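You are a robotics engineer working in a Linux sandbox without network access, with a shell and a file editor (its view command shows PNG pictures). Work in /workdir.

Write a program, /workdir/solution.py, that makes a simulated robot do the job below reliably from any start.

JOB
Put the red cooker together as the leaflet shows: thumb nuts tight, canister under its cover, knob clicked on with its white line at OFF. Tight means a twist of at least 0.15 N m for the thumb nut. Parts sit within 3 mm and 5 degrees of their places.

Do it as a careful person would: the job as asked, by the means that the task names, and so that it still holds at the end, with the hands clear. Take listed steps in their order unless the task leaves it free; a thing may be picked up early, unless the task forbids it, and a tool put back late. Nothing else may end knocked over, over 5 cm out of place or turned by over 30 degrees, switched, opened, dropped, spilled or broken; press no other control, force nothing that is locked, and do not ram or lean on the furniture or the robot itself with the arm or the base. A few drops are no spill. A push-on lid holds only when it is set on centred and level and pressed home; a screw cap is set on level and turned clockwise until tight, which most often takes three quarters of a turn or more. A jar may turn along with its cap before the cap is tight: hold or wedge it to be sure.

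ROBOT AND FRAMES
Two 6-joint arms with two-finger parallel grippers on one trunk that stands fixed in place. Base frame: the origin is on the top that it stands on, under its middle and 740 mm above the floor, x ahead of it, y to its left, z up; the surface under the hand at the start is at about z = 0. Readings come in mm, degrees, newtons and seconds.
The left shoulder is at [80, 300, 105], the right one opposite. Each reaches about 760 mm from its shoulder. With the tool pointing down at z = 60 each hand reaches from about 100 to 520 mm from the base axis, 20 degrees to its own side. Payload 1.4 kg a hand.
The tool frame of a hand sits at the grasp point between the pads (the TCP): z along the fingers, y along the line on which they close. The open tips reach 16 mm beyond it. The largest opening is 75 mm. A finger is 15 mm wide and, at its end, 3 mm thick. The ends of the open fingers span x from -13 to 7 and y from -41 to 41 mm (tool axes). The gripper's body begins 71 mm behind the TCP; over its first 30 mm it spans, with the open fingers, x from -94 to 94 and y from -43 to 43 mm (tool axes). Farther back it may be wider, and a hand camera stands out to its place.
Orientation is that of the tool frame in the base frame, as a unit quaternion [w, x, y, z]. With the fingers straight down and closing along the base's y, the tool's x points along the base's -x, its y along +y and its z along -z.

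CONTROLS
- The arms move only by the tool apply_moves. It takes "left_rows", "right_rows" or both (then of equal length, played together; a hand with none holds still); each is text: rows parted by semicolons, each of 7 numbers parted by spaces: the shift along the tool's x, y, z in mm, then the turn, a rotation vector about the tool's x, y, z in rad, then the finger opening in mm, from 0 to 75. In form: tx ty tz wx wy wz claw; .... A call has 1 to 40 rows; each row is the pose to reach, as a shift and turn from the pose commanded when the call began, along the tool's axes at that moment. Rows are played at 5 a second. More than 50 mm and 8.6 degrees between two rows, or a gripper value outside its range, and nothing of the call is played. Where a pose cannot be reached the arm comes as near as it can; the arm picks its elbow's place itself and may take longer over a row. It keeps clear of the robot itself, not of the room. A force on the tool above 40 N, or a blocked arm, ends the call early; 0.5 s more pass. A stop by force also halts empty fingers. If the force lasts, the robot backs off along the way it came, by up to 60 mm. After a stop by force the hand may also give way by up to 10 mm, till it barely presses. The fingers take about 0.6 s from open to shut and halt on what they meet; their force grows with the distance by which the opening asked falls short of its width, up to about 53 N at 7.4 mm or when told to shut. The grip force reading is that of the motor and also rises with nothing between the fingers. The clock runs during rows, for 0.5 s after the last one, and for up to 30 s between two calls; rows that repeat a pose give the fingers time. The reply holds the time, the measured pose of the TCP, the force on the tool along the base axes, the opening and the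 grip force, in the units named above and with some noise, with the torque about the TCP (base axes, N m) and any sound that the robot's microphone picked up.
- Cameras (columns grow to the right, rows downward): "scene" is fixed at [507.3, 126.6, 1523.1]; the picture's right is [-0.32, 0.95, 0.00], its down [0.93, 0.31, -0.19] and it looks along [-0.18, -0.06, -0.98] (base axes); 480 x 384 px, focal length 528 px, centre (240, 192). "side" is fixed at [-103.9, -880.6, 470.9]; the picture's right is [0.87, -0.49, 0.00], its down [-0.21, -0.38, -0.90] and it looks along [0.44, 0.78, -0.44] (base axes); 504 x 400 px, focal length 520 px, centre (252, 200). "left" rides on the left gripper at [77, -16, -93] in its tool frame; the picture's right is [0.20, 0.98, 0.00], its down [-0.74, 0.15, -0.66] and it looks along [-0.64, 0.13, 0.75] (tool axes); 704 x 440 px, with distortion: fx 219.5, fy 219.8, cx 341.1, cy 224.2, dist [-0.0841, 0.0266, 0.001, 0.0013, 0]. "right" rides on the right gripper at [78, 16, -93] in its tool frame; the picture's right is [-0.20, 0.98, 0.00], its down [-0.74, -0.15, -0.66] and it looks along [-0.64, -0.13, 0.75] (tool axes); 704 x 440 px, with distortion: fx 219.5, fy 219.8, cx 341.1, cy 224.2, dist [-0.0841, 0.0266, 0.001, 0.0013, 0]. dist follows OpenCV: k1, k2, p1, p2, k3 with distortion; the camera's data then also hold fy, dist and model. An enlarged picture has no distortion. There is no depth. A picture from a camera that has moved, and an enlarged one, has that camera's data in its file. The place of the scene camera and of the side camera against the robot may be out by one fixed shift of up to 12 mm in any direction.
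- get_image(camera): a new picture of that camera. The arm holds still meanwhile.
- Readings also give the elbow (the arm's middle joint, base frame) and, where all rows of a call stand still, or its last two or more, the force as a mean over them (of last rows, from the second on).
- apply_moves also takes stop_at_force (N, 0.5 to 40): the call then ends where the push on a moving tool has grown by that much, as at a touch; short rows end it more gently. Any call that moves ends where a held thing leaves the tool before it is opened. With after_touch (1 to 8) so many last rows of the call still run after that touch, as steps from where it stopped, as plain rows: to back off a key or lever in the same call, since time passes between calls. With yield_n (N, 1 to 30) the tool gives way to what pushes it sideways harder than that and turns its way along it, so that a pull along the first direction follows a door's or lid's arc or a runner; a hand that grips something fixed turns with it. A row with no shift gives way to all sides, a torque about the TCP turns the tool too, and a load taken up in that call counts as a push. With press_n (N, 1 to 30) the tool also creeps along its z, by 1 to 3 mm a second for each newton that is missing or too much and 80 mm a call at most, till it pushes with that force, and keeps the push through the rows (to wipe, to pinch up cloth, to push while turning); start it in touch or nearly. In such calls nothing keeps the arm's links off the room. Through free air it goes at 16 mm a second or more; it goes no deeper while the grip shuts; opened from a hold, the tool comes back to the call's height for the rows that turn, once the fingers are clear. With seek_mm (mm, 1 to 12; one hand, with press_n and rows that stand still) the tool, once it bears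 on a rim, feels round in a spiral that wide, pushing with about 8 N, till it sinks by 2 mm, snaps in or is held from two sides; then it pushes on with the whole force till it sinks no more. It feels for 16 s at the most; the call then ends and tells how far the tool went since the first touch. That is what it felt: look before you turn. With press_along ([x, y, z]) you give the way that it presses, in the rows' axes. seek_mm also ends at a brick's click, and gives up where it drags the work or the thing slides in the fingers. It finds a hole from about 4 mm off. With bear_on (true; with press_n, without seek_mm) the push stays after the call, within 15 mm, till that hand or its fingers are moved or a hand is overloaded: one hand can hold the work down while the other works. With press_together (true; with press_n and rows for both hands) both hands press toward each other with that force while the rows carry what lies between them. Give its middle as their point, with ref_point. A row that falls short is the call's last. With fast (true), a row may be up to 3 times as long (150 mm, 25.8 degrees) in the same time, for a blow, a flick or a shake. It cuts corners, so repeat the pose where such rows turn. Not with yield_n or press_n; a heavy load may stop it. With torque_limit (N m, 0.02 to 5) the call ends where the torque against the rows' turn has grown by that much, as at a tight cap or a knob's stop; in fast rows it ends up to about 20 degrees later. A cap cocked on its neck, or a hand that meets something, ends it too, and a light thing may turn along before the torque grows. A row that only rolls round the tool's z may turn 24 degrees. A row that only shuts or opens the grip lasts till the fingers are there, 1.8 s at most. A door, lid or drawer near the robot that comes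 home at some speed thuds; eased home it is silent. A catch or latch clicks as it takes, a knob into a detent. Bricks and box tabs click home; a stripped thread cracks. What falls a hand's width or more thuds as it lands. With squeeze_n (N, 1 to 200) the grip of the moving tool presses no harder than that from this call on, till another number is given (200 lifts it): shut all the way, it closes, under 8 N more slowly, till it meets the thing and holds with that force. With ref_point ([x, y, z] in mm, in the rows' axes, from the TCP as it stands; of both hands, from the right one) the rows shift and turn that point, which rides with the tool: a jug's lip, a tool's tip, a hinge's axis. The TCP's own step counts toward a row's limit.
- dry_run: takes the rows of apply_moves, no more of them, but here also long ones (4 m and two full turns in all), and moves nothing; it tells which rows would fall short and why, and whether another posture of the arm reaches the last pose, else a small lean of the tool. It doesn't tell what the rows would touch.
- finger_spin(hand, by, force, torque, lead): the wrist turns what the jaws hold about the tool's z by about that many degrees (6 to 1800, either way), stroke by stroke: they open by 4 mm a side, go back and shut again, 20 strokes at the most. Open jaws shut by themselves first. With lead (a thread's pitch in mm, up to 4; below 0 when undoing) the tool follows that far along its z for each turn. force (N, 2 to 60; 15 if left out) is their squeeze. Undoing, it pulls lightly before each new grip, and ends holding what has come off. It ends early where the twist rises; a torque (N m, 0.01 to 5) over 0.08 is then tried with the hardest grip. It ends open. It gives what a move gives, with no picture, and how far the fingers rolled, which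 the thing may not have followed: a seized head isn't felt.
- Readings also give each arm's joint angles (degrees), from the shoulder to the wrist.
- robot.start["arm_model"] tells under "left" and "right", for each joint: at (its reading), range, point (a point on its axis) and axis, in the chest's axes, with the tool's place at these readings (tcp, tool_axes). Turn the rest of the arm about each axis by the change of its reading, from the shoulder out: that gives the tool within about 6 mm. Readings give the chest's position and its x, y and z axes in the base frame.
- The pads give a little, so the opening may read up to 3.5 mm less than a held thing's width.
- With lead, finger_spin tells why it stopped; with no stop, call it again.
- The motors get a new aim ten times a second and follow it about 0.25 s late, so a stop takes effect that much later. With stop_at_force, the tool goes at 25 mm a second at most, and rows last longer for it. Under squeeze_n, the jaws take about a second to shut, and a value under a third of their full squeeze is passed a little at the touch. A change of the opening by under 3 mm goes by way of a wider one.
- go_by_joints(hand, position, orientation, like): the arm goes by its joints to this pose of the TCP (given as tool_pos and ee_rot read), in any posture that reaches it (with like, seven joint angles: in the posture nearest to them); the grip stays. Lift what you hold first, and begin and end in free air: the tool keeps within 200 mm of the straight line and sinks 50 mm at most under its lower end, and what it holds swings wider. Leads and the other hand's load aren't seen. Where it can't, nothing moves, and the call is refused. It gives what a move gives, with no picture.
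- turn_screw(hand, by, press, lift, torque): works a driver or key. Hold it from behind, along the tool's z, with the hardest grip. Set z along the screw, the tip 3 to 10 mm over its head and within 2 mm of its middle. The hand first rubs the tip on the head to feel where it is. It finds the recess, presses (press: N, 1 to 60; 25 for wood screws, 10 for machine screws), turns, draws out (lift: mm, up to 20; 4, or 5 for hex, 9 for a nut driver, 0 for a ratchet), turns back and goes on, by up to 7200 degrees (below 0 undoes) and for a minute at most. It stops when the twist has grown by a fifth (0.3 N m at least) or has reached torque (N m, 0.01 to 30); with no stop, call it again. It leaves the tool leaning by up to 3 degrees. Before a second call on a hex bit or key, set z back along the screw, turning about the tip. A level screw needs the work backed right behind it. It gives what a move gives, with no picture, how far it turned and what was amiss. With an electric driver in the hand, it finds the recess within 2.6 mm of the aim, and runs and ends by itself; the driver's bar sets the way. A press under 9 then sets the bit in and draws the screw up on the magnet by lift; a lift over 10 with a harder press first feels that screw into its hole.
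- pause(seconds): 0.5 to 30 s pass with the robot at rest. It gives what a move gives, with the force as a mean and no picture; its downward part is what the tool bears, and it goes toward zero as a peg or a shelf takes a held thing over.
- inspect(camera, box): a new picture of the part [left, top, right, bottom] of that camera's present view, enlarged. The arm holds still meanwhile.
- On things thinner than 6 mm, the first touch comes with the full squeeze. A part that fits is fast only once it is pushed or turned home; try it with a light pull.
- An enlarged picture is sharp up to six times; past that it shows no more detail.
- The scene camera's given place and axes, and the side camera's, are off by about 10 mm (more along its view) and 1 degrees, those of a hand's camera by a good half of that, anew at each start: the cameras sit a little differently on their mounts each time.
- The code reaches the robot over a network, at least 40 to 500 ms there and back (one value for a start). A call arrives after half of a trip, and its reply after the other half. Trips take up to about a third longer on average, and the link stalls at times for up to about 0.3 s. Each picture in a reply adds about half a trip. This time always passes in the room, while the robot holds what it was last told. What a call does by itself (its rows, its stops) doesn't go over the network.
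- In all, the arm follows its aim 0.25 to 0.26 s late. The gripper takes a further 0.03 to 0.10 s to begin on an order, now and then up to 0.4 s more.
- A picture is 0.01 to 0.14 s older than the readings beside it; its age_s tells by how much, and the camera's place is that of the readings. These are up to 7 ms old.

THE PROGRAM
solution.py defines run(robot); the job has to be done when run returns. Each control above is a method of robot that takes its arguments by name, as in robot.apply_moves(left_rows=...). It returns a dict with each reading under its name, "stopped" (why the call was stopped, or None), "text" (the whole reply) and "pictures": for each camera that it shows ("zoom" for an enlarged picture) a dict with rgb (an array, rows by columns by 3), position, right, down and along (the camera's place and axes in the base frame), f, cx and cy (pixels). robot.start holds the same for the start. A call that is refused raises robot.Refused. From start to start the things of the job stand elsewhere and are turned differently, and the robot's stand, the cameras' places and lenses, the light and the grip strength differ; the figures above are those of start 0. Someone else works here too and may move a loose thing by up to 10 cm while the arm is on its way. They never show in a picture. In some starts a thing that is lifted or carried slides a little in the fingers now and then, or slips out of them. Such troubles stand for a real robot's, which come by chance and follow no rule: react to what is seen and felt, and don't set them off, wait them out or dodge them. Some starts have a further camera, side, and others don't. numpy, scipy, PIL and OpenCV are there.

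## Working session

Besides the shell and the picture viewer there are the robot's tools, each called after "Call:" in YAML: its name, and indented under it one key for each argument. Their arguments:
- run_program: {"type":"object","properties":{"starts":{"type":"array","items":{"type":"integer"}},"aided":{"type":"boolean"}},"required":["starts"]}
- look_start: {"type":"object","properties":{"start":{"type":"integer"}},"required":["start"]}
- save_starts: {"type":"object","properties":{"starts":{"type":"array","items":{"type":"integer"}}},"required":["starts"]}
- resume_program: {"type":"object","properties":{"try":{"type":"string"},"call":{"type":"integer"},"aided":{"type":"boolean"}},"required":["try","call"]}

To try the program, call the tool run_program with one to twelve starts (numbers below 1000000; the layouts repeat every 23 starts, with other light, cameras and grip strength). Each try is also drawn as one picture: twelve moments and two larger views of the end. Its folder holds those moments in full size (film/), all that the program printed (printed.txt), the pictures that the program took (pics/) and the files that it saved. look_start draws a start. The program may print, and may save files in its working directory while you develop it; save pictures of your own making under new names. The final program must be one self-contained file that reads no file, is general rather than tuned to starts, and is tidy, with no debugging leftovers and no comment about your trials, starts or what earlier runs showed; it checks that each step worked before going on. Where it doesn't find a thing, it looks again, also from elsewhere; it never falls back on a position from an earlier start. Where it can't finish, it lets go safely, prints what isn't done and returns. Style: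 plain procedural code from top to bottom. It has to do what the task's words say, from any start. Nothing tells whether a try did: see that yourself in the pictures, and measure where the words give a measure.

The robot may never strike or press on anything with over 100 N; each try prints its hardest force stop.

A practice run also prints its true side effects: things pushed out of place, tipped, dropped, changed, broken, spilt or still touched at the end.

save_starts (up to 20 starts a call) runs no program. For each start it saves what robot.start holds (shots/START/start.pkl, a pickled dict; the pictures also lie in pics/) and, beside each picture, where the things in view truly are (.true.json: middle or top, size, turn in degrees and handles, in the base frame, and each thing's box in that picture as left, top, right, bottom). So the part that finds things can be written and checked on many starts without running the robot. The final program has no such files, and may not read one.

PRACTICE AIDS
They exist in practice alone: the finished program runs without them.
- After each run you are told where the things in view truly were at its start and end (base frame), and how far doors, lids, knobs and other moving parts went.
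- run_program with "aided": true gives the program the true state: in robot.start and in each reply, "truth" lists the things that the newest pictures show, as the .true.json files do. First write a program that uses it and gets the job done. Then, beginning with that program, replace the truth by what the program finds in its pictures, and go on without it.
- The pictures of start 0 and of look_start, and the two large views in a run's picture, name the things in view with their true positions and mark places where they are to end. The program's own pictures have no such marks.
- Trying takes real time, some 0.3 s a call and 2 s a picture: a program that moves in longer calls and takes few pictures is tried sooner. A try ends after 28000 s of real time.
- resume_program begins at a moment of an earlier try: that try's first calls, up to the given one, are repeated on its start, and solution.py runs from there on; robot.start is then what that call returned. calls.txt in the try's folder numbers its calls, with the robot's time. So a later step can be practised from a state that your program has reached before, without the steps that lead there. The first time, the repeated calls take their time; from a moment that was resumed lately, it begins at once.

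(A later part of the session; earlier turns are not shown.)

```bash
cd /workdir; cat src/d_arm.py src/e_room.py src/f_move.py
```

```text
# ---------------------------------------------------------------- the arms' kinematics and bulk

LOWEST = np.array([-148.0, -88, 14, -88, 2, -118])
HIGHEST = np.array([148.0, 118, 175, 88, 178, 118])
READY = np.array([0.0, 25, 73, 82, 90, 0])  # about here the tool's position reads truest


def links(side, q):
    """The frames of the shoulder, the elbow, the forearm's end, the wrist and the tool. Side is 1 (left) or -1."""
    shoulder = shift(60, 300 * side, 105) @ turn(2, -side * q[0]) @ shift(20) @ turn(1, q[1])
    elbow = shoulder @ shift(z=264) @ turn(1, q[2])
    forearm = elbow @ shift(-60, 0, 245) @ turn(1, q[3])
    wrist = forearm @ shift(z=73.3) @ turn(0, -side * (q[4] - 90))
    return shoulder, elbow, forearm, wrist, wrist @ turn(2, -side * q[5]) @ shift(44, 0, 167)


def joints_for(side, T):
    """The joint angles for one tool pose or a stack of them. Beyond reach the elbow's angle leaves its range."""
    x, y, z = np.moveaxis(T[..., :3, 3] - T[..., :3, :3] @ [44, 0, 167] - [60, 300 * side, 105], -1, 0)
    bearing = np.arctan2(y, x)
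    cos, sin = np.cos(bearing)[..., None], np.sin(bearing)[..., None]
    out, across = cos * T[..., 0, :3] + sin * T[..., 1, :3], cos * T[..., 1, :3] - sin * T[..., 0, :3]
    pitch = np.arctan2(out[..., 2], T[..., 2, 2]) % (2 * np.pi)
    r, h = np.hypot(x, y) - 20 - 73.3 * np.sin(pitch), z - 73.3 * np.cos(pitch)
    stretch = (r * r + h * h - 264 ** 2 - 252.24 ** 2) / (2 * 264 * 252.24)
    bend = np.arccos(np.clip(stretch, -1, 1))
    lift = np.arctan2(r, h) - np.arctan2(252.24 * np.sin(bend), 264 + 252.24 * np.cos(bend))
    elbow = bend + np.arctan2(60, 245) - np.maximum(stretch - 1, 0)
    return np.degrees(np.stack([-side * bearing, lift, elbow, pitch - lift - elbow,
                                np.pi / 2 + side * np.arcsin(np.clip(across[..., 2], -1, 1)),
                                -side * np.arctan2(across[..., 0], across[..., 1])], -1))


def leeway(q):
    """How far each joint stays from the ends of its range."""
    return np.minimum(q - LOWEST, HIGHEST - q)


def folded(bearing):
    return np.array([bearing, -55, 138, 25, 90, 0.0])


def finger_edges(gap):
    corners = [((6.1, 0, 15.4), (6.5, 0, -12)), ((6.1, 0, 15.4), (-5.1, 0, 15.3)), ((-5.1, 0, 15.3), (-21, 0, -4.9)),
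               ((6.5, 2.95, 15.4), (6.8, 7.7, -11.8)), ((6.8, 7.7, -11.8), (7.1, 19.4, -40))]
    return merge(*[line(*(np.array(pair) + [0, gap / 2, 0]) * [1, s, 1], 0.8) for pair in corners for s in (1, -1)])


def finger_hulls(gap):
    """The fingers and the gripper's body, a little oversize, as things that hide others."""
    tip = np.array([[x, y, z] for z, back, thick in ((17, -7, 4), (-13, -29, 9)) for x in (back, 8) for y in (-1, thick)])
    root = np.array([[x, y, z] for z, back, thick in ((-11, -27, 9), (-60, -90, 31)) for x in (back, 8) for y in (-1, thick)])
    return merge(*[hull((piece + [0, gap / 2, 0]) * [1, s, 1]) for piece in (tip, root) for s in (1, -1)],
                 solid(rect(-110, 12, -gap / 2 - 34, gap / 2 + 34), -100, -55))


def beads(a, b, count):
    """Balls (x, y, z, radius) in a row."""
    return np.linspace(a, b, count)


# The robot keeps its hands, taken as wide open, out of these balls round the arms' feet.
GUARDED = np.concatenate([beads([60, y - 74, 27, 50], [60, y + 74, 27, 50], 5) for y in (300, -300)])


def hand_balls(side, gap):
    finger = np.r_[beads([4.3, 1.6, 13.5, 2.5], [2, 4, -12, 5], 6), beads([0, 6, -23, 7], [-4, 12, -50, 13], 3),
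                   beads([-3.6, 1.6, 13.5, 2.5], [-32, 6, -28, 7], 9), beads([-44, 9, -38, 10], [-95, 11, -56, 13], 5),
                   beads([-5, 13, -63, 15], [-65, 13, -63, 15], 3)]
    finger[:, 1] += gap / 2
    body = [[x, y, -82, 24] for x in (-15, -44, -73) for y in (-22, 22)]
    return np.r_[finger, finger * [1, -1, 1, 1], body, beads([-44, 0, -110, 38], [-44, 0, -190, 38], 3),
                 beads([10, -5 * side, -116, 16], [82, -16 * side, -99, 25], 3)]


def placed_balls(T, balls):
    return np.c_[carry(T, balls[:, :3]), balls[:, 3]]


def arm_balls(side, q, hand):
    """Balls that cover the foot and the upper arm, the forearm, and the hand."""
    shoulder, elbow, forearm, _, tool = links(side, q)
    return (np.r_[beads([60, 300 * side, 20, 42], [60, 300 * side, 60, 42], 2),
                  placed_balls(shoulder, np.r_[[[4, 0, 0, 62]], beads([0, 0, 40, 37], [0, 0, 264, 37], 7)])],
            np.r_[placed_balls(elbow, beads([-50, 0, 0, 45], [-60, 0, 245, 40], 6)),
                  placed_balls(forearm, np.array([[-68.0, 0, 66, 48]]))],
            placed_balls(tool, hand))


def wrapped(balls):
    """A convex hull round some balls."""
    out = unit(np.delete(np.indices((3, 3, 3)).reshape(3, -1).T - 1.0, 13, 0))
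    return model(hulls=[np.c_[out, -(out @ balls[:, :3].T + balls[:, 3]).max(1)]])


def bundle(hulls):
    """Convex hulls packed for clearance."""
    return np.concatenate(hulls), np.cumsum([0] + [len(h) for h in hulls[:-1]])


def clearance(balls, packed):
    planes, firsts = packed
    return (np.maximum.reduceat(planes[:, :3] @ balls[:, :3].T + planes[:, 3:], firsts) - balls[:, 3]).min()


def separation(a, b):
    return (norm(a[:, None, :3] - b[:, :3]) - a[:, 3:] - b[:, 3]).min()


# ---------------------------------------------------------------- what is known of the room

cell = Record()
BERTH = 3


class Setback(Exception):
    """A step did not work out and has to be taken again."""


def make_arm(name, side):
    """The true joint angles differ from the read ones by the offsets, and the whole hand is off by the drift.

    For the readings to come out as wanted, the motors have to aim beyond them by the sag.
    """
    zero = np.zeros(6)
    return Record(name=name, side=side, offsets=zero, drift=np.zeros(3), read=zero, want=zero, sag=zero, aim=zero,
                  in_step=False, gap=75.0, held=None, width=0.0, grip=EYE, steady_grip=EYE, steady_score=0.0, first_grip=EYE,
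                  open_hand=hand_balls(side, 75), parked=folded(-45), failures=[], given_mount=EYE, seen_mount=EYE, mount=EYE)


def make_thing(kind, T):
    """Once a thing is mounted, its place holds its pose in the cooker's frame."""
    return Record(kind=kind, T=T, place=None)


def other(arm):
    return cell.arms[arm is cell.arms[0]]


def pose_at(arm, q):
    """The tool's true pose when the joints read q."""
    return shift(*arm.drift) @ links(arm.side, q + arm.offsets)[-1]


def joints_at(arm, T):
    return joints_for(arm.side, shift(*-arm.drift) @ T) - arm.offsets


def tool(arm):
    return pose_at(arm, arm.read)


def body_at(arm, q, hand):
    foot, forearm, balls = arm_balls(arm.side, q + arm.offsets, hand)
    return foot, forearm + [*arm.drift, 0], balls + [*arm.drift, 0]


def middle_of(thing):
    return carry(thing.T, thing.kind.middle)


def on_edge(kind, T):
    """Whether this is a prong that stands upright."""
    return kind is PRONG and tilt_of(T) < 38


def forget(thing):
    cell.things = [t for t in cell.things if t is not thing or t.place is not None]


def hulls_at(m, T, swell=0.0):
    return [planes @ inv(T) - [0, 0, 0, swell] for planes in m.hulls]


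def leaflet():
    """The space behind the cooker where the leaflet leans."""
    return hull([[x, cell.middle + y, z] for y in (-222, 222) for x, z in ((cell.foot, 0), (900, 0), (cell.foot + 200, 275), (900, 275))])


def footings():
    """The foot of the robot's pole and the foot plates of its arms."""
    return merge(cone(56, 0, 56, 65, 9), *[solid(rect(20, 100, y - 104, y + 104), 0, 8) for y in (300, -300)])


def fence():
    """The table, the robot's footings and pole, the leaflet, and the walls behind and to the left."""
    pole = merge(cone(40, 0, 40, 130, 9), moved(cone(30, 0, 80, 800, 9), shift(z=110) @ turn(1, -20)))
    hulls = [np.array([[0, 0, 1, 3.0]])] + footings().hulls + pole.hulls
    if cell.cooker:
        spots = np.array([middle_of(thing) for thing in cell.things])
        back, left = max(725, spots[:, 0].max() + 60), max(cell.middle + 580, spots[:, 1].max() + 60)
        hulls += leaflet().hulls + [np.array([[-1, 0, 0, back]]), np.array([[0, -1, 0, left]])]
    return hulls


def obstacles(without=(), extra=(), squeeze=0.0):
    """All that a hand must keep off, less the squeeze. Loose things are given the further berth."""
    hulls = fence() + cell.fixtures + list(extra)
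    for thing in cell.things:
        if not any(thing is t for t in (*without, *[arm.held for arm in cell.arms])):
            exact = thing.kind is COOKER or thing.place is not None
            hulls += hulls_at(thing.kind.shape, thing.T, -squeeze if exact else cell.berth)
    return bundle(hulls)


def room(arm, q, hand, packed, alone=False):
    """The least distance from the arm to the obstacles, and to the robot itself. Alone, the other arm is parked."""
    foot, forearm, balls = body_at(arm, q, hand)
    moving, mate = np.r_[forearm, balls], other(arm)
    mate_balls = np.concatenate(body_at(mate, mate.parked if alone else mate.read, mate.open_hand[::2]))
    read_foot, _, read_hand = arm_balls(arm.side, q, arm.open_hand)
    return (clearance(np.r_[foot[-2:], moving], packed),
            min(separation(foot, balls) + 8, separation(read_foot, read_hand) + 6, separation(GUARDED, read_hand),
                separation(moving, mate_balls) - 20))


def bulk(arm):
    """Balls that cover the hand and what it holds."""
    hand = hand_balls(arm.side, max(arm.gap, cell.reply[arm.name + '_finger_gap']))
    if arm.held is None:
        return hand
    points = arm.held.kind.shape.points
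    points = carry(arm.grip, points[::len(points) // 70 + 1])
    return np.r_[hand, np.c_[points, np.full(len(points), 2.0)]]


# ---------------------------------------------------------------- moving

TUCKED = np.array([-15.0, 85, 65, 90])


def ask(control, **arguments):
    """Call a control of the robot and take in its readings."""
    try:
        reply = getattr(cell.robot, control)(**arguments)
    except cell.robot.Refused as refusal:
        raise Setback(f'{control} was refused: {refusal}') from None
    take_readings(reply)
    return reply


def read_pose(reply, arm):
    T = shift(*reply[arm.name + '_tool_pos'])
    T[:3, :3] = Rotation.from_quat(np.roll(reply[arm.name + '_ee_rot'], -1)).as_matrix()
    return T


def take_readings(reply):
    cell.reply = reply
    for arm in cell.arms:
        arm.read = joints_for(arm.side, read_pose(reply, arm))


def finger_gap(arm):
    return cell.reply[arm.name + '_finger_gap']


def push_on(arm):
    return cell.reply[arm.name + '_force'][2]


def start_afresh(arm):
    arm.aim, arm.want, arm.sag, arm.in_step = arm.read, arm.read, np.zeros(6), False


def play(arm, aims, pace=30.0, **options):
    """Lead the motors through these joint angles, by about pace mm a row. False if the arm was held up."""
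    rows, degrees = [arm.aim], min(7.5, pace / 2)
    for aim in aims:
        poses = [links(arm.side, q)[-1] for q in np.linspace(rows[-1], aim, 7)]
        steps = [inv(a) @ b for a, b in zip(poses, poses[1:])]
        count = 6 * max(max(norm(D[:3, 3]) / pace, angle_of(D) / degrees) for D in steps)
        rows += list(np.linspace(rows[-1], aim, int(count) + 2)[1:])
    rows = rows[1:] + rows[-1:]
    for first in range(0, len(rows), 40):
        back = inv(links(arm.side, arm.aim)[-1])
        text = '; '.join(' '.join(f'{v:.5f}' for v in (*to_twist(back @ links(arm.side, q)[-1]), arm.gap))
                         for q in rows[first:first + 40])
        reply = ask('apply_moves', **{arm.name + '_rows': text}, **options)
        arm.aim = rows[first:first + 40][-1]
        if reply['stopped'] or 'out of reach' in reply['text']:
            start_afresh(arm)
            return False
    return True


def follow(arm, path, pace=30.0, **options):
    """Go through these readings of the joints, allowing for the sag so far."""
    arm.want = path[-1]
    return play(arm, np.clip(np.array(path) + arm.sag, LOWEST + 0.5, HIGHEST - 0.5), pace, **options)


def straight(arm, goal, pace):
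    """Joint angles along the straight line to the goal."""
    start = pose_at(arm, arm.want)
    way = to_twist(inv(start) @ goal)
    count = int(max(norm(way[:3]), 2 * np.degrees(norm(way[3:]))) / (0.7 * pace)) + 1
    path = joints_at(arm, np.array([start @ from_twist(way * k / count) for k in range(1, count + 1)]))
    if leeway(path[-1]).min() < -1:
        raise Setback('the pose is out of reach')
    return path


def glide(arm, goal, pace=8.0, **options):
    """Go straight to a tool pose. Gives the way from where the tool came to rest to the goal."""
    if not follow(arm, straight(arm, goal, pace), pace, **options):
        raise Setback(f'the {arm.name} arm was held up')
    return goal[:3, 3] - tool(arm)[:3, 3]


def make_up(arm, miss):
    """From now on aim farther by this way, with the three big joints."""
    J = np.array([(pose_at(arm, arm.read + 0.01 * e) - tool(arm))[:3, 3] for e in np.eye(6)[:3]]).T * 100
    arm.sag = arm.sag + np.r_[np.linalg.solve(J.T @ J + 0.02 * np.eye(3), J.T @ miss), 0, 0, 0]


def learn_sag(arm, gain):
    arm.sag = np.clip(arm.sag + gain * (arm.want - arm.read), -6, 6)


def settle(arm, goal):
    """Go to a tool pose in free air, and learn how far each joint sags there."""
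    for _ in range(3):
        miss = glide(arm, goal, 12)
        if push_on(arm) > 12:
            raise Setback(f'the {arm.name} hand has met something')
        if norm(miss) < 2.5 and abs(arm.want - arm.read).max() < 1:
            break
        learn_sag(arm, 0.8)


def swoop(arm, goal, tolerance):
    """Come down onto a pose again and again by the same loop, so that the joints' friction acts alike, until it is met."""
    aside = turn(2, -arm.side * arm.read[0])[:3, 1]
    loop_poses = [shift(*(s * aside + h * UP)) @ goal for s, h in ((0, 4), (3, 8), (3, 8), (1, 6), (0, 4), (0, 2), (0, 0))]
    for _ in range(5):
        if not follow(arm, joints_at(arm, np.array(loop_poses)), 10):
            raise Setback(f'the {arm.name} arm was held up')
        miss = (goal @ arm.grip - tool(arm) @ arm.grip)[:3, 3]
        if norm(miss[:2]) < tolerance and abs(miss[2]) < 1.3 and angle_of(inv(goal) @ tool(arm)) < 0.7:
            break
        learn_sag(arm, 0.85)


def set_gap(arm, gap, **options):
    arm.gap = float(np.clip(gap, 0, 75))
    play(arm, [arm.aim] * 3, **options)


def above(arm, T, height):
    """Joint angles with the tool so high above a pose, leaning outward no more than it must."""
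    bearing = np.degrees(np.arctan2(T[1, 3] - 300 * arm.side, T[0, 3] - 60))
    pivot = shift(*T[:3, 3]) @ turn(2, bearing)
    choices = joints_at(arm, np.array([shift(z=height) @ pivot @ turn(1, -lean) @ inv(pivot) @ T for lean in range(0, 60, 2)]))
    best = choices[np.argmax(np.minimum(leeway(choices).min(1), 3))]
    return np.clip(best, LOWEST + 2, HIGHEST - 2)


def hover(arm, T, height):
    """Joint angles about so high above a pose, and farther out if the hand needs room from its own arm."""
    outward = unit(np.r_[T[0, 3] - 60, T[1, 3] - 300 * arm.side, 0])
    choices = [above(arm, shift(*out * outward) @ T, height) for out in (0, 10, 20, 30, 45)]
    hand, packed = bulk(arm), obstacles()
    return max(choices, key=lambda q: min(*room(arm, q, hand, packed), 8))


def route(arm, goal, margin):
    """The lowest way to the goal by the joints that keeps the margin from everything, else the clearest.

    Also gives by how much it falls short of the margin.
    """
    hand, packed, start, random = bulk(arm), obstacles(), arm.read, np.random.default_rng(0)
    ends = np.array([pose_at(arm, q) for q in (start, goal)])
    slack = np.array([room(arm, q, hand, packed) for q in (start, goal)])

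    def way_out(k, height, tuck, stray):
        up = above(arm, ends[k], height) if height and ends[k][2, 2] < -0.5 else (start, goal)[k]
        out = up + np.r_[0, tuck * (TUCKED - up[1:5]), 0] + random.normal(0, stray, 6) * [1, 1, 1, 1, 1, 2]
        return [up, np.clip(out, LOWEST + 2, HIGHEST - 2) if stray else out]

    def judge(path, to_beat):
        verdict = (False, 0.0)
        for q in np.concatenate([np.linspace(a, b, int(abs(b - a).max() / 4) + 2)[1:] for a, b in zip([start] + path, path)]):
            rooms, away = room(arm, q, hand, packed), norm(ends[:, :3, 3] - pose_at(arm, q)[:3, 3])
            wanted = np.minimum([margin, 8], (slack - 2 + 0.3 * away[:, None]).min(0))
            verdict = bool((rooms < np.minimum(slack.min(0), 6) - 4).any()), max(verdict[1], *(wanted - rooms))
            if verdict >= to_beat:
                break
        return verdict

    plain = [(0, 0, 0), (40, 0, 0), (80, 0, 0), (120, 0, 0), (50, 0.3, 0), (50, 0.6, 0), (50, 1, 0), (0, 0.5, 0), (0, 1, 0)]
    best, best_path = (True, 0.0), None
    for count, style in enumerate(plain + list(random.uniform([0, 0, 4], [60, 0.8, 14], (300, 3)))):
        path = [start, *way_out(0, *style), *way_out(1, *style)[::-1], goal]
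        path = [b for a, b in zip(path, path[1:]) if abs(b - a).max() > 1e-6] or [goal]
        verdict = judge(path, best)
        if verdict < best:
            best, best_path = verdict, path
        if best <= (False, 0 if count < len(plain) - 1 else margin * (0.3 + count / 200)):
            break
    if best_path is None:
        raise Setback(f'the {arm.name} arm has no clear way')
    return best_path, best[1]


def travel(arm, goal, margin=20.0):
    """Go to joint angles through free air. Out there, bring the record of the motors' aim back in step."""
    path, shortfall = route(arm, goal, margin)
    if not follow(arm, path, 22 if arm.held or shortfall > margin / 3 else 36):
        raise Setback(f'the {arm.name} arm was held up')
    if not arm.in_step:
        T = links(arm.side, arm.aim)[-1]
        ask('go_by_joints', hand=arm.name, position=T[:3, 3].tolist(),
            orientation=np.roll(Rotation.from_matrix(T[:3, :3]).as_quat(), 1).tolist())
        arm.in_step = True


def park(arm, bearings=(-45, -25)):
    """Fold the arm away, at the first of the bearings where there is room."""
    hand, packed = bulk(arm), obstacles()
    arm.parked = folded(next((b for b in bearings if min(room(arm, folded(b), hand, packed)) > 20), 0))
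    if abs(arm.parked - arm.read).max() > 8:
        travel(arm, arm.parked)
```

```bash
cd /workdir; cat src/g_look.py src/h_survey.py
```

```text
# ---------------------------------------------------------------- looking

def eye_of(arm):
    """The true pose of a hand's camera or, with no arm, of the scene camera."""
    return tool(arm) @ arm.mount if arm else cell.scene


def eye_for(view):
    """Where a picture was taken from, by what is known now."""
    return pose_at(view.arm, view.read) @ view.arm.mount if view.arm else cell.scene


def picture_of(arm, box):
    """An enlarged picture, with the camera's true pose and with the pieces of the robot that screen its view."""
    reply = cell.robot.inspect(camera=arm.name if arm else 'scene', box=[int(v) for v in box])
    view = make_view(reply['pictures']['zoom'])
    if arm:
        arm.read = view.read = joints_for(arm.side, view.T @ inv(arm.given_mount))
        view.screens = hulls_at(finger_hulls(finger_gap(arm)), inv(arm.mount))
    else:
        limbs = [balls for a in cell.arms for balls in body_at(a, a.read, hand_balls(a.side, a.gap))]
        view.screens = hulls_at(merge(*map(wrapped, limbs)), inv(cell.scene))
    view.arm, view.T = arm, eye_of(arm)
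    return view


def snap(arm, points, border=0.0):
    """A picture that takes in the points and a border of so many mm round them."""
    lens = cell.lenses[arm.name if arm else 'scene']
    size = np.array(lens['rgb'].shape[1::-1])
    seen = carry(inv(eye_of(arm)), points)
    rays = np.concatenate([(seen[:, :2] + b) / np.maximum(seen[:, 2:], 20) for b in (border, -border)])
    rays = np.clip(rays, [-1.7, -1.1], [1.7, 0.55 if arm else 1.1])
    k1, k2 = lens.get('dist', np.zeros(2))[:2]
    square = (rays ** 2).sum(1, keepdims=True)
    pixels = np.clip([lens['cx'], lens['cy']] + lens['f'] * rays * (1 + k1 * square + k2 * square ** 2), 0, size)
    half = size / 2 * max((np.ptp(pixels, axis=0) / size).max(), 0.2)
    middle = np.clip((pixels.min(0) + pixels.max(0)) / 2, half, size - half)
    return picture_of(arm, np.r_[middle - half, middle + half])


def whole_view(arm):
    return snap(arm, carry(eye_of(arm), [[-170, -110, 100], [170, 110, 100]]))


def blockers_in(view, things=()):
    hulls = list(view.screens)
    for thing in things:
        held = view.arm and view.arm.held is thing
        hulls += hulls_at(thing.kind.shape, inv(view.arm.mount) @ view.arm.grip if held else inv(view.T) @ thing.T, 1.0)
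    return hulls


def sight(view, m, guesses, reach, trust, behind=(), keep=5):
    """Fit a model within reach mm of any of the guesses. Gives its best pose, how well that matches, and how firmly."""
    blockers = blockers_in(view, behind)
    guesses = [inv(view.T) @ T for T in guesses]
    pixels = min(reach * view.f / max(carry(guesses[0], m.points.mean(0))[2], 100), 130)
    starts = [(score, T, guess) for guess in guesses for score, T in slide(view, m, guess, pixels, blockers, 2)]
    starts = sorted(starts, key=lambda start: -start[0])[:keep] + [(0, guesses[0], guesses[0])]
    fits = []
    for _, T, guess in starts:
        T, firmness = refine(view, m, T, (14, 9, 5, 3, 2) if pixels > 20 else (7, 4, 3, 2), blockers, guess, trust)
        score, length = match(view, m, T, blockers)
        fits.append(Record(score=score, length=length, T=view.T @ T, seen=T, firmness=firmness))
    return max(fits, key=lambda fit: fit.score)


def showing(kind, T):
    """A part's model at rest. An upright prong has its foot hidden in a socket."""
    return portion(kind.shape, lambda points: points[:, 2] > PRONG.entry) if on_edge(kind, T) else kind.shape


def by_holes(view, T, behind=()):
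    """The pan's pose, or that pose after a quarter turn if its two holes show there."""
    holes = portion(PAN.shape, lambda points: abs(points[:, :2]).min(1) > 50)
    holes = portion(holes, lambda points: abs(points[:, :2]).max(1) < 70)
    here, across = [sight(view, holes, [T @ D], 2, stiffness(1, 0.3), behind, keep=1).score for D in (EYE, ACROSS)]
    return T @ ACROSS if across > max(here + 0.1, 0.35) else T


def over_cooker(point):
    return cell.cooker and (abs(carry(inv(cell.cooker.T), point) - COOKER.middle)[:2] < [158, 120]).all()


def mounted():
    return [thing for thing in cell.things if thing.place is not None]


def loose(kind):
    return [thing for thing in cell.things if thing.kind is kind and thing.place is None]


def holder_of(kind, seat):
    return next((thing for thing in mounted() if thing.kind is kind and norm((thing.place - seat)[:3, 3]) < 20), None)


def assembly():
    return merge(COOKER.shape, *[moved(thing.kind.shape, thing.place) for thing in mounted()])


def set_cooker(T):
    cell.cooker.T = T
    for thing in mounted():
        thing.T = T @ thing.place


# ---------------------------------------------------------------- calibration

def find_fingers(arm):
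    """Work out where the camera sits on the hand from how it sees the fingers."""
    m = finger_edges(finger_gap(arm))
    view = snap(arm, carry(tool(arm), m.points), 12)
    view.screens = []
    guesses = [view.T @ shift(z=depth) @ inv(arm.mount) for depth in range(-18, 19, 3)]
    return sight(view, m, guesses, 14, stiffness(6, 0.4), keep=8)


def weigh(fit, mm, degrees):
    """The square root of a fit's information matrix, allowing for a further error of so many mm and degrees."""
    spread = np.linalg.inv(fit.firmness + stiffness(50, 10)) + np.linalg.inv(stiffness(mm, degrees))
    return np.linalg.cholesky(np.linalg.inv(spread)).T


def adjust(sightings):
    """Find the cooker's pose, the arms' errors and the cameras' poses that agree best with the sightings."""
    first = cell.cooker.T
    spread = np.r_[100, 100, 20, 12, 12, 20, [0.02] * 3, np.tile(np.repeat([0.8, 3, 4, 0.4, 0.004], 3), 2)]
    roots = [weigh(fit, 1, 0.3) if view.arm else weigh(fit, (2, 2, 6), (3, 3, 0.3)) for view, fit in sightings]

    def misses(x, weights):
        v = x * spread
        set_cooker(shift(*first[:2, 3] + v[:2]) @ turn(2, yaw_of(first) + v[2]))
        cell.scene = cell.given_scene @ from_twist(v[3:9])
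        for arm, own in zip(cell.arms, (v[9:24], v[24:])):
            arm.offsets, arm.mount = own[:6], from_twist(own[9:]) @ arm.seen_mount
            arm.drift = own[6:9] + (links(arm.side, READY)[-1] - links(arm.side, READY + arm.offsets)[-1])[:3, 3]
        return np.concatenate([x] + [weight * root @ to_twist(inv(eye_for(view) @ fit.seen) @ cell.cooker.T)
                                     for (view, fit), root, weight in zip(sightings, roots, weights)])

    x, even = np.zeros(len(spread)), np.ones(len(sightings))
    weights = even
    for _ in range(4):
        x = least_squares(misses, x, method='lm', ftol=1e-3, args=(weights,)).x
        weights = 1 / np.hypot(1, norm(misses(x, even)[len(x):].reshape(-1, 6)) / 4)


def lookouts(arm, points, count):
    """Postures, as unlike each other as can be, from which a hand's camera sees most of the points."""
    random = np.random.default_rng(0)
    packed, hand, screen = obstacles(), bulk(arm), hulls_at(finger_hulls(75), inv(arm.mount))
    x, y = points.mean(0)[:2] - [60, 300 * arm.side]
    bearing = -arm.side * np.degrees(np.arctan2(y, x))
    found = []
    for q in random.uniform([bearing - 25, -25, 35, 45, 70, -100], [bearing + 25, 55, 115, 83, 110, 100], (4000, 6)):
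        T = pose_at(arm, q)
        if 150 < T[2, 3] < 260 and T[2, 2] < -0.6:
            seen = carry(inv(T @ arm.mount), points)
            inside = (abs(seen[:, 0]) < 1.2 * seen[:, 2]) & (abs(seen[:, 1] + 0.25 * seen[:, 2]) < 0.7 * seen[:, 2])
            share = np.mean(inside & ~hidden(screen, seen, np.zeros(3)))
            if share > 0.3 and leeway(q).min() > 3 and min(np.subtract(room(arm, q, hand, packed), [50, 20])) > 0:
                found.append((share - norm(seen).mean() / 1500, q))
    found = np.array([q for _, q in sorted(found, key=lambda f: -f[0])[:8 * count]])
    chosen = list(found[:1])
    while 0 < len(chosen) < min(count, len(found)):
        chosen.append(found[norm((found[:, None] - chosen) * [1, 1, 1, 1, 2, 0.4]).min(1).argmax()])
    return chosen


def calibrate_mount(arm):
    """Look at the fingers against several backgrounds until two views agree."""
    fits = []
    for q in lookouts(arm, carry(cell.cooker.T, COOKER.shape.points[::10]), 5):
        travel(arm, q, 40)
        fits.append(find_fingers(arm))
        best = max(fits, key=lambda fit: fit.score)
        if sum(norm(fit.seen[:3, 3] - best.seen[:3, 3]) < 1.2 for fit in fits) > 1:
            break
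    arm.mount = arm.seen_mount = inv(best.seen)


def calibrate(arm, sightings):
    """Learn the arm's errors from views of the cooker, searching less widely as the views come to agree."""
    calibrate_mount(arm)
    views = []
    for q in lookouts(arm, carry(cell.cooker.T, COOKER.shape.points[::10]), 7):
        travel(arm, q, 40)
        ask('pause', seconds=0.5)
        views.append(snap(arm, carry(cell.cooker.T, COOKER.corners), 30))
    random, centre = np.random.default_rng(0), shift(*COOKER.middle)
    fits, doubt = [Record(score=0.0)] * len(views), 1.0
    for _ in range(7):
        for k, view in enumerate(views):
            view.T = eye_for(view)
            swings = random.normal(0, doubt, (int(50 * doubt), 6)) * [15, 15, 12, 0.05, 0.05, 0.05]
            guesses = [cell.cooker.T @ centre @ from_twist(v) @ inv(centre) for v in (np.zeros(6), *swings)]
            fit = sight(view, COOKER.shape, guesses, 45 * doubt, stiffness(30, 6))
            fit = sight(view, COOKER.shape, [fit.T], 4, stiffness(10, 2), keep=1)
            fits[k], view.slopes = max(fits[k], fit, key=lambda f: f.score), {}
        least = max(0.42, (0.75 + 0.15 * doubt) * sorted(fit.score for fit in fits)[-2])
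        good = [(view, fit) for view, fit in zip(views, fits) if fit.score > least]
        adjust(sightings + good)
        doubt *= 0.35 if len(good) > 1 else 1
        if doubt < 0.1:
            return sightings + good
    raise Setback(f'the {arm.name} hand camera does not make out the cooker')


# ---------------------------------------------------------------- finding the parts

PITCH = 3.0
PLAN = np.stack(np.meshgrid(np.arange(10, 760, PITCH), np.arange(-750, 900, PITCH), 12, indexing='ij'), -1)[:, :, 0]
PARTS = [PAN, COVER, CANISTER, RING, NUT, CAP, PRONG, KNOB, BASE]
MAKING_WAY = [[np.array([bearing, 20, 40, 80, 90, 0.0]) for bearing in pair] for pair in ((50, -45), (-20, 50), (-80, -80))]


def plan_index(points):
    index = ((points[:, :2] - PLAN[0, 0, :2]) / PITCH).round().astype(int)
    return tuple(np.clip(index, 0, np.array(PLAN.shape[:2]) - 1).T)


def blurred(layer, mm):
    return cv2.GaussianBlur(layer.astype(np.float32), (0, 0), mm / PITCH)


def table_colour(rgb):
    grey = rgb[np.ptp(rgb, axis=-1) < 0.25 * rgb.max(-1)]
    return np.percentile(grey, 60, axis=0) + 1 if len(grey) else np.full(3, 170.0)


def plan_view(view):
    """The picture laid onto the table's plan, in shares of the table's colour, and where the plan is in plain sight."""
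    seen = carry(inv(view.T), PLAN)
    pixels = project(view, seen)
    rgb = cv2.remap(view.rgb, pixels.astype(np.float32), None, cv2.INTER_LINEAR, borderMode=cv2.BORDER_REPLICATE)
    shown = (pixels > 0).all(-1) & (pixels < view.size).all(-1) & (norm(seen) < 2 * view.T[2, 3])
    shown[shown] = ~hidden(view.screens, seen[shown], np.zeros(3))
    if cell.cooker:
        shown &= abs(PLAN[..., 1] - cell.middle) < 620
        shown[shown] = ~hidden(merge(leaflet(), footings()).hulls, PLAN[shown] - [0, 0, 8], view.T[:3, 3])
    return rgb / table_colour(rgb[shown]), shown


def painted(rgb, paint):
    """How surely each pixel has this paint, from 0 to 1."""
    r, g, b = np.moveaxis(rgb + 0.02, -1, 0)
    brightest, darkest = np.max([r, g, b], 0), np.min([r, g, b], 0)
    grey = darkest / brightest - 0.7
    excess = {'red': np.minimum(r - g, 2 * (r - 2 * g + b)) / r - 0.08,
              'brass': np.minimum(g - b, 2 * (2 * g - r - b)) / g - 0.1,
              'blue': (b - r) / b - 0.18,
              'black': np.minimum(0.85 - brightest, 2 * grey) * 0.6,
              'steel': np.minimum(brightest - 0.5, grey)}[paint]
    return np.clip(excess / 0.15, 0, 1).astype(np.float32)


def clues(rgb, shown, kind):
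    """Points of the plan where a patch has a part's paint and size, the likeliest first."""
    layer = painted(rgb, kind.paint)
    if kind.paint == 'steel':
        light = rgb.mean(-1)
        layer = np.minimum(10 * abs(blurred(light, 2) - blurred(light, 5)), 1) * cv2.erode(layer, np.ones((3, 3)))
    if kind.radius < 50:
        stripes = [cv2.morphologyEx(cv2.dilate(layer, np.ones(thick)), cv2.MORPH_OPEN, np.ones(long))
                   for thick, long in (((1, 3), (35, 1)), ((3, 1), (1, 35)))]
        patches = cv2.morphologyEx(layer, cv2.MORPH_OPEN, cv2.getStructuringElement(cv2.MORPH_ELLIPSE, (27, 27)))
        layer = np.maximum(layer - np.maximum(patches, 0.8 * np.max(stripes, 0)), 0)
    heat = blurred(layer * shown, (0.28 if kind is PRONG else 0.45) * kind.radius)
    peaks = (heat >= cv2.dilate(heat, np.ones((9, 9)))) & (heat > 0.06)
    return PLAN[peaks][np.argsort(-heat[peaks])]


def paint_share(view, kind, T):
    outline = cv2.convexHull(project(view, carry(inv(view.T) @ T, kind.corners)).astype(np.int32))
    inside = cv2.fillConvexPoly(np.zeros(view.rgb.shape[:2], np.uint8), outline, 1) > 0
    return painted(view.rgb[inside] / table_colour(view.rgb[~inside]), kind.paint).sum() / max(inside.sum(), 1)


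def identify(arm, kind, clue):
    """Fit a part in each way it can lie to an enlarged picture of the clue. Gives score and pose of the best proven."""
    eye = eye_of(arm)[:3, 3]

    def on_ray(point, z):
        return eye + (point - eye) * (z - eye[2]) / (point[2] - eye[2])

    ground = FLOOR if over_cooker(on_ray(clue, 75)) else 0 if kind is COOKER else BOARD / 2
    view = snap(arm, clue[None], 1.3 * kind.radius + 15)
    reach, found = 0.3 * kind.radius + 9, []
    for rest in kind.rests:
        m = moved(showing(kind, rest), rest)
        start = shift(*on_ray(clue, ground + m.points[:, 2].mean())[:2], ground)
        yaws = np.arange(0, kind.period if tilt_of(rest) < 1 else 360, 15 if kind.radius < 35 else 7.5)
        lean = 8 if kind.radius < 35 else 1.5
        fit = sight(view, m, [start @ turn(2, a) for a in yaws], reach, stiffness((reach, reach, reach / 3), (lean, lean, 10)), keep=6)
        T = shift(*on_ray(fit.T[:3, 3], np.clip(fit.T[2, 3], ground - 4, ground + 8))) @ turn(2, yaw_of(fit.T)) @ rest
        if kind is PAN:
            T = T @ inv(fit.T) @ by_holes(view, fit.T)
        screened = hidden(view.screens, carry(inv(view.T) @ T, kind.shape.points), np.zeros(3)).mean()
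        if screened < 0.5 and paint_share(view, kind, T) > 0.25:
            score = fit.score - 0.05 * (tilt_of(rest) > 1) - 0.12 * (screened > 0.25 and kind.radius < 50)
            found.append(((score - kind.proof) * fit.length, score, T))
    return max(found, key=lambda f: f[0], default=(0.0, 0.0, EYE))[1:]


def missing(kind):
    return kind.count - sum(thing.kind is kind for thing in cell.things)


def search(arm, kinds, on_cooker=False):
    """Look over all that a camera shows for the things that are missing, and note where the table is bare."""
    view = whole_view(arm)
    rgb, shown = plan_view(view)
    light = blurred(rgb.mean(-1), 4)
    cell.bare |= shown & (np.hypot(*np.gradient(light)) < 0.01) & (painted(rgb, 'steel') > 0.5) & (light > 0.75)

    def strike_off(thing):
        outline = wrapped(placed_balls(thing.T, np.c_[thing.kind.corners, np.full(len(thing.kind.corners), 5)]))
        shown[shown] = ~hidden(outline.hulls, PLAN[shown] - [0, 0, 6], view.T[:3, 3])

    for thing in cell.things:
        if not (on_cooker and (thing.kind is COOKER or thing.kind is PAN and thing.place is not None)):
            strike_off(thing)
    for kind in filter(missing, kinds):
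        for clue in clues(rgb, shown, kind)[:3 if kind.radius > 50 else 7 + missing(kind)]:
            if missing(kind) and shown[plan_index(clue[None])][0]:
                score, T = identify(arm, kind, clue)
                if score > kind.proof and all(norm(middle_of(t) - carry(T, kind.middle)) > 20 for t in cell.things):
                    cell.things.append(make_thing(kind, T))
                    strike_off(cell.things[-1])


def find_cooker():
    for bearing in 0, 40, -20:
        for arm in cell.arms:
            park(arm, [bearing])
        search(None, [COOKER])
        if cell.things:
            cell.cooker, cell.middle = cell.things[0], middle_of(cell.things[0])[1]
            cell.foot = np.clip(carry(cell.cooker.T, COOKER.corners)[:, 0].max() + 15, 500, 530)
            return
    raise Setback('the cooker is not to be seen')


def find_leaflet():
    corners = np.array([(0, -210, 1), (193, -210, 265), (193, 210, 265), (0, 210, 1)])
    card = merge(*[line(a, b, 6) for a, b in zip(corners, np.roll(corners, 1, 0))])
    fit = sight(whole_view(None), card, [shift(530, cell.middle)], 70, stiffness((50, 50, 1), 0.2))
    if fit.score > 0.35:
        cell.middle = fit.T[1, 3]


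def follow_cooker():
    """See with the scene camera whether the cooker has been moved."""
    view, m = snap(None, carry(cell.cooker.T, COOKER.corners), 60), assembly()
    trust = stiffness((100, 100, 1), (0.5, 0.5, 10))
    still = sight(view, m, [cell.cooker.T], 3, trust, keep=1)
    gone = sight(view, m, [cell.cooker.T @ turn(2, a) for a in range(-20, 21, 2)], 110, trust)
    if gone.score > still.score + 0.1:
        set_cooker(gone.T)


def survey(kinds, closely=True):
    """Find the missing parts of these kinds: with the scene camera while the arms make way in turn, then with the hands'."""
    for arm in cell.arms:
        park(arm)
    follow_cooker()
    search(None, kinds)
    if mounted():
        search(None, kinds, on_cooker=True)
    for postures in MAKING_WAY:
        if any(map(missing, kinds)):
            for arm, q in sorted(zip(cell.arms, postures), key=lambda pair: pair[1][0]):
                if min(room(arm, q, bulk(arm), obstacles())) > 20:
                    travel(arm, q, 40)
            search(None, kinds)
    for arm in cell.arms:
        for q in [np.array([bearing, *bend, 90, 0.0]) for bend in ((-25, 95, 82), (15, 45, 82)) for bearing in (-60, 0, 60)]:
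            if closely and not all(map(loose, kinds)) and min(room(arm, q, bulk(arm), obstacles(), alone=True)) > 20:
                park(other(arm))
                travel(arm, q, 40)
                search(arm, kinds, on_cooker=True)
```

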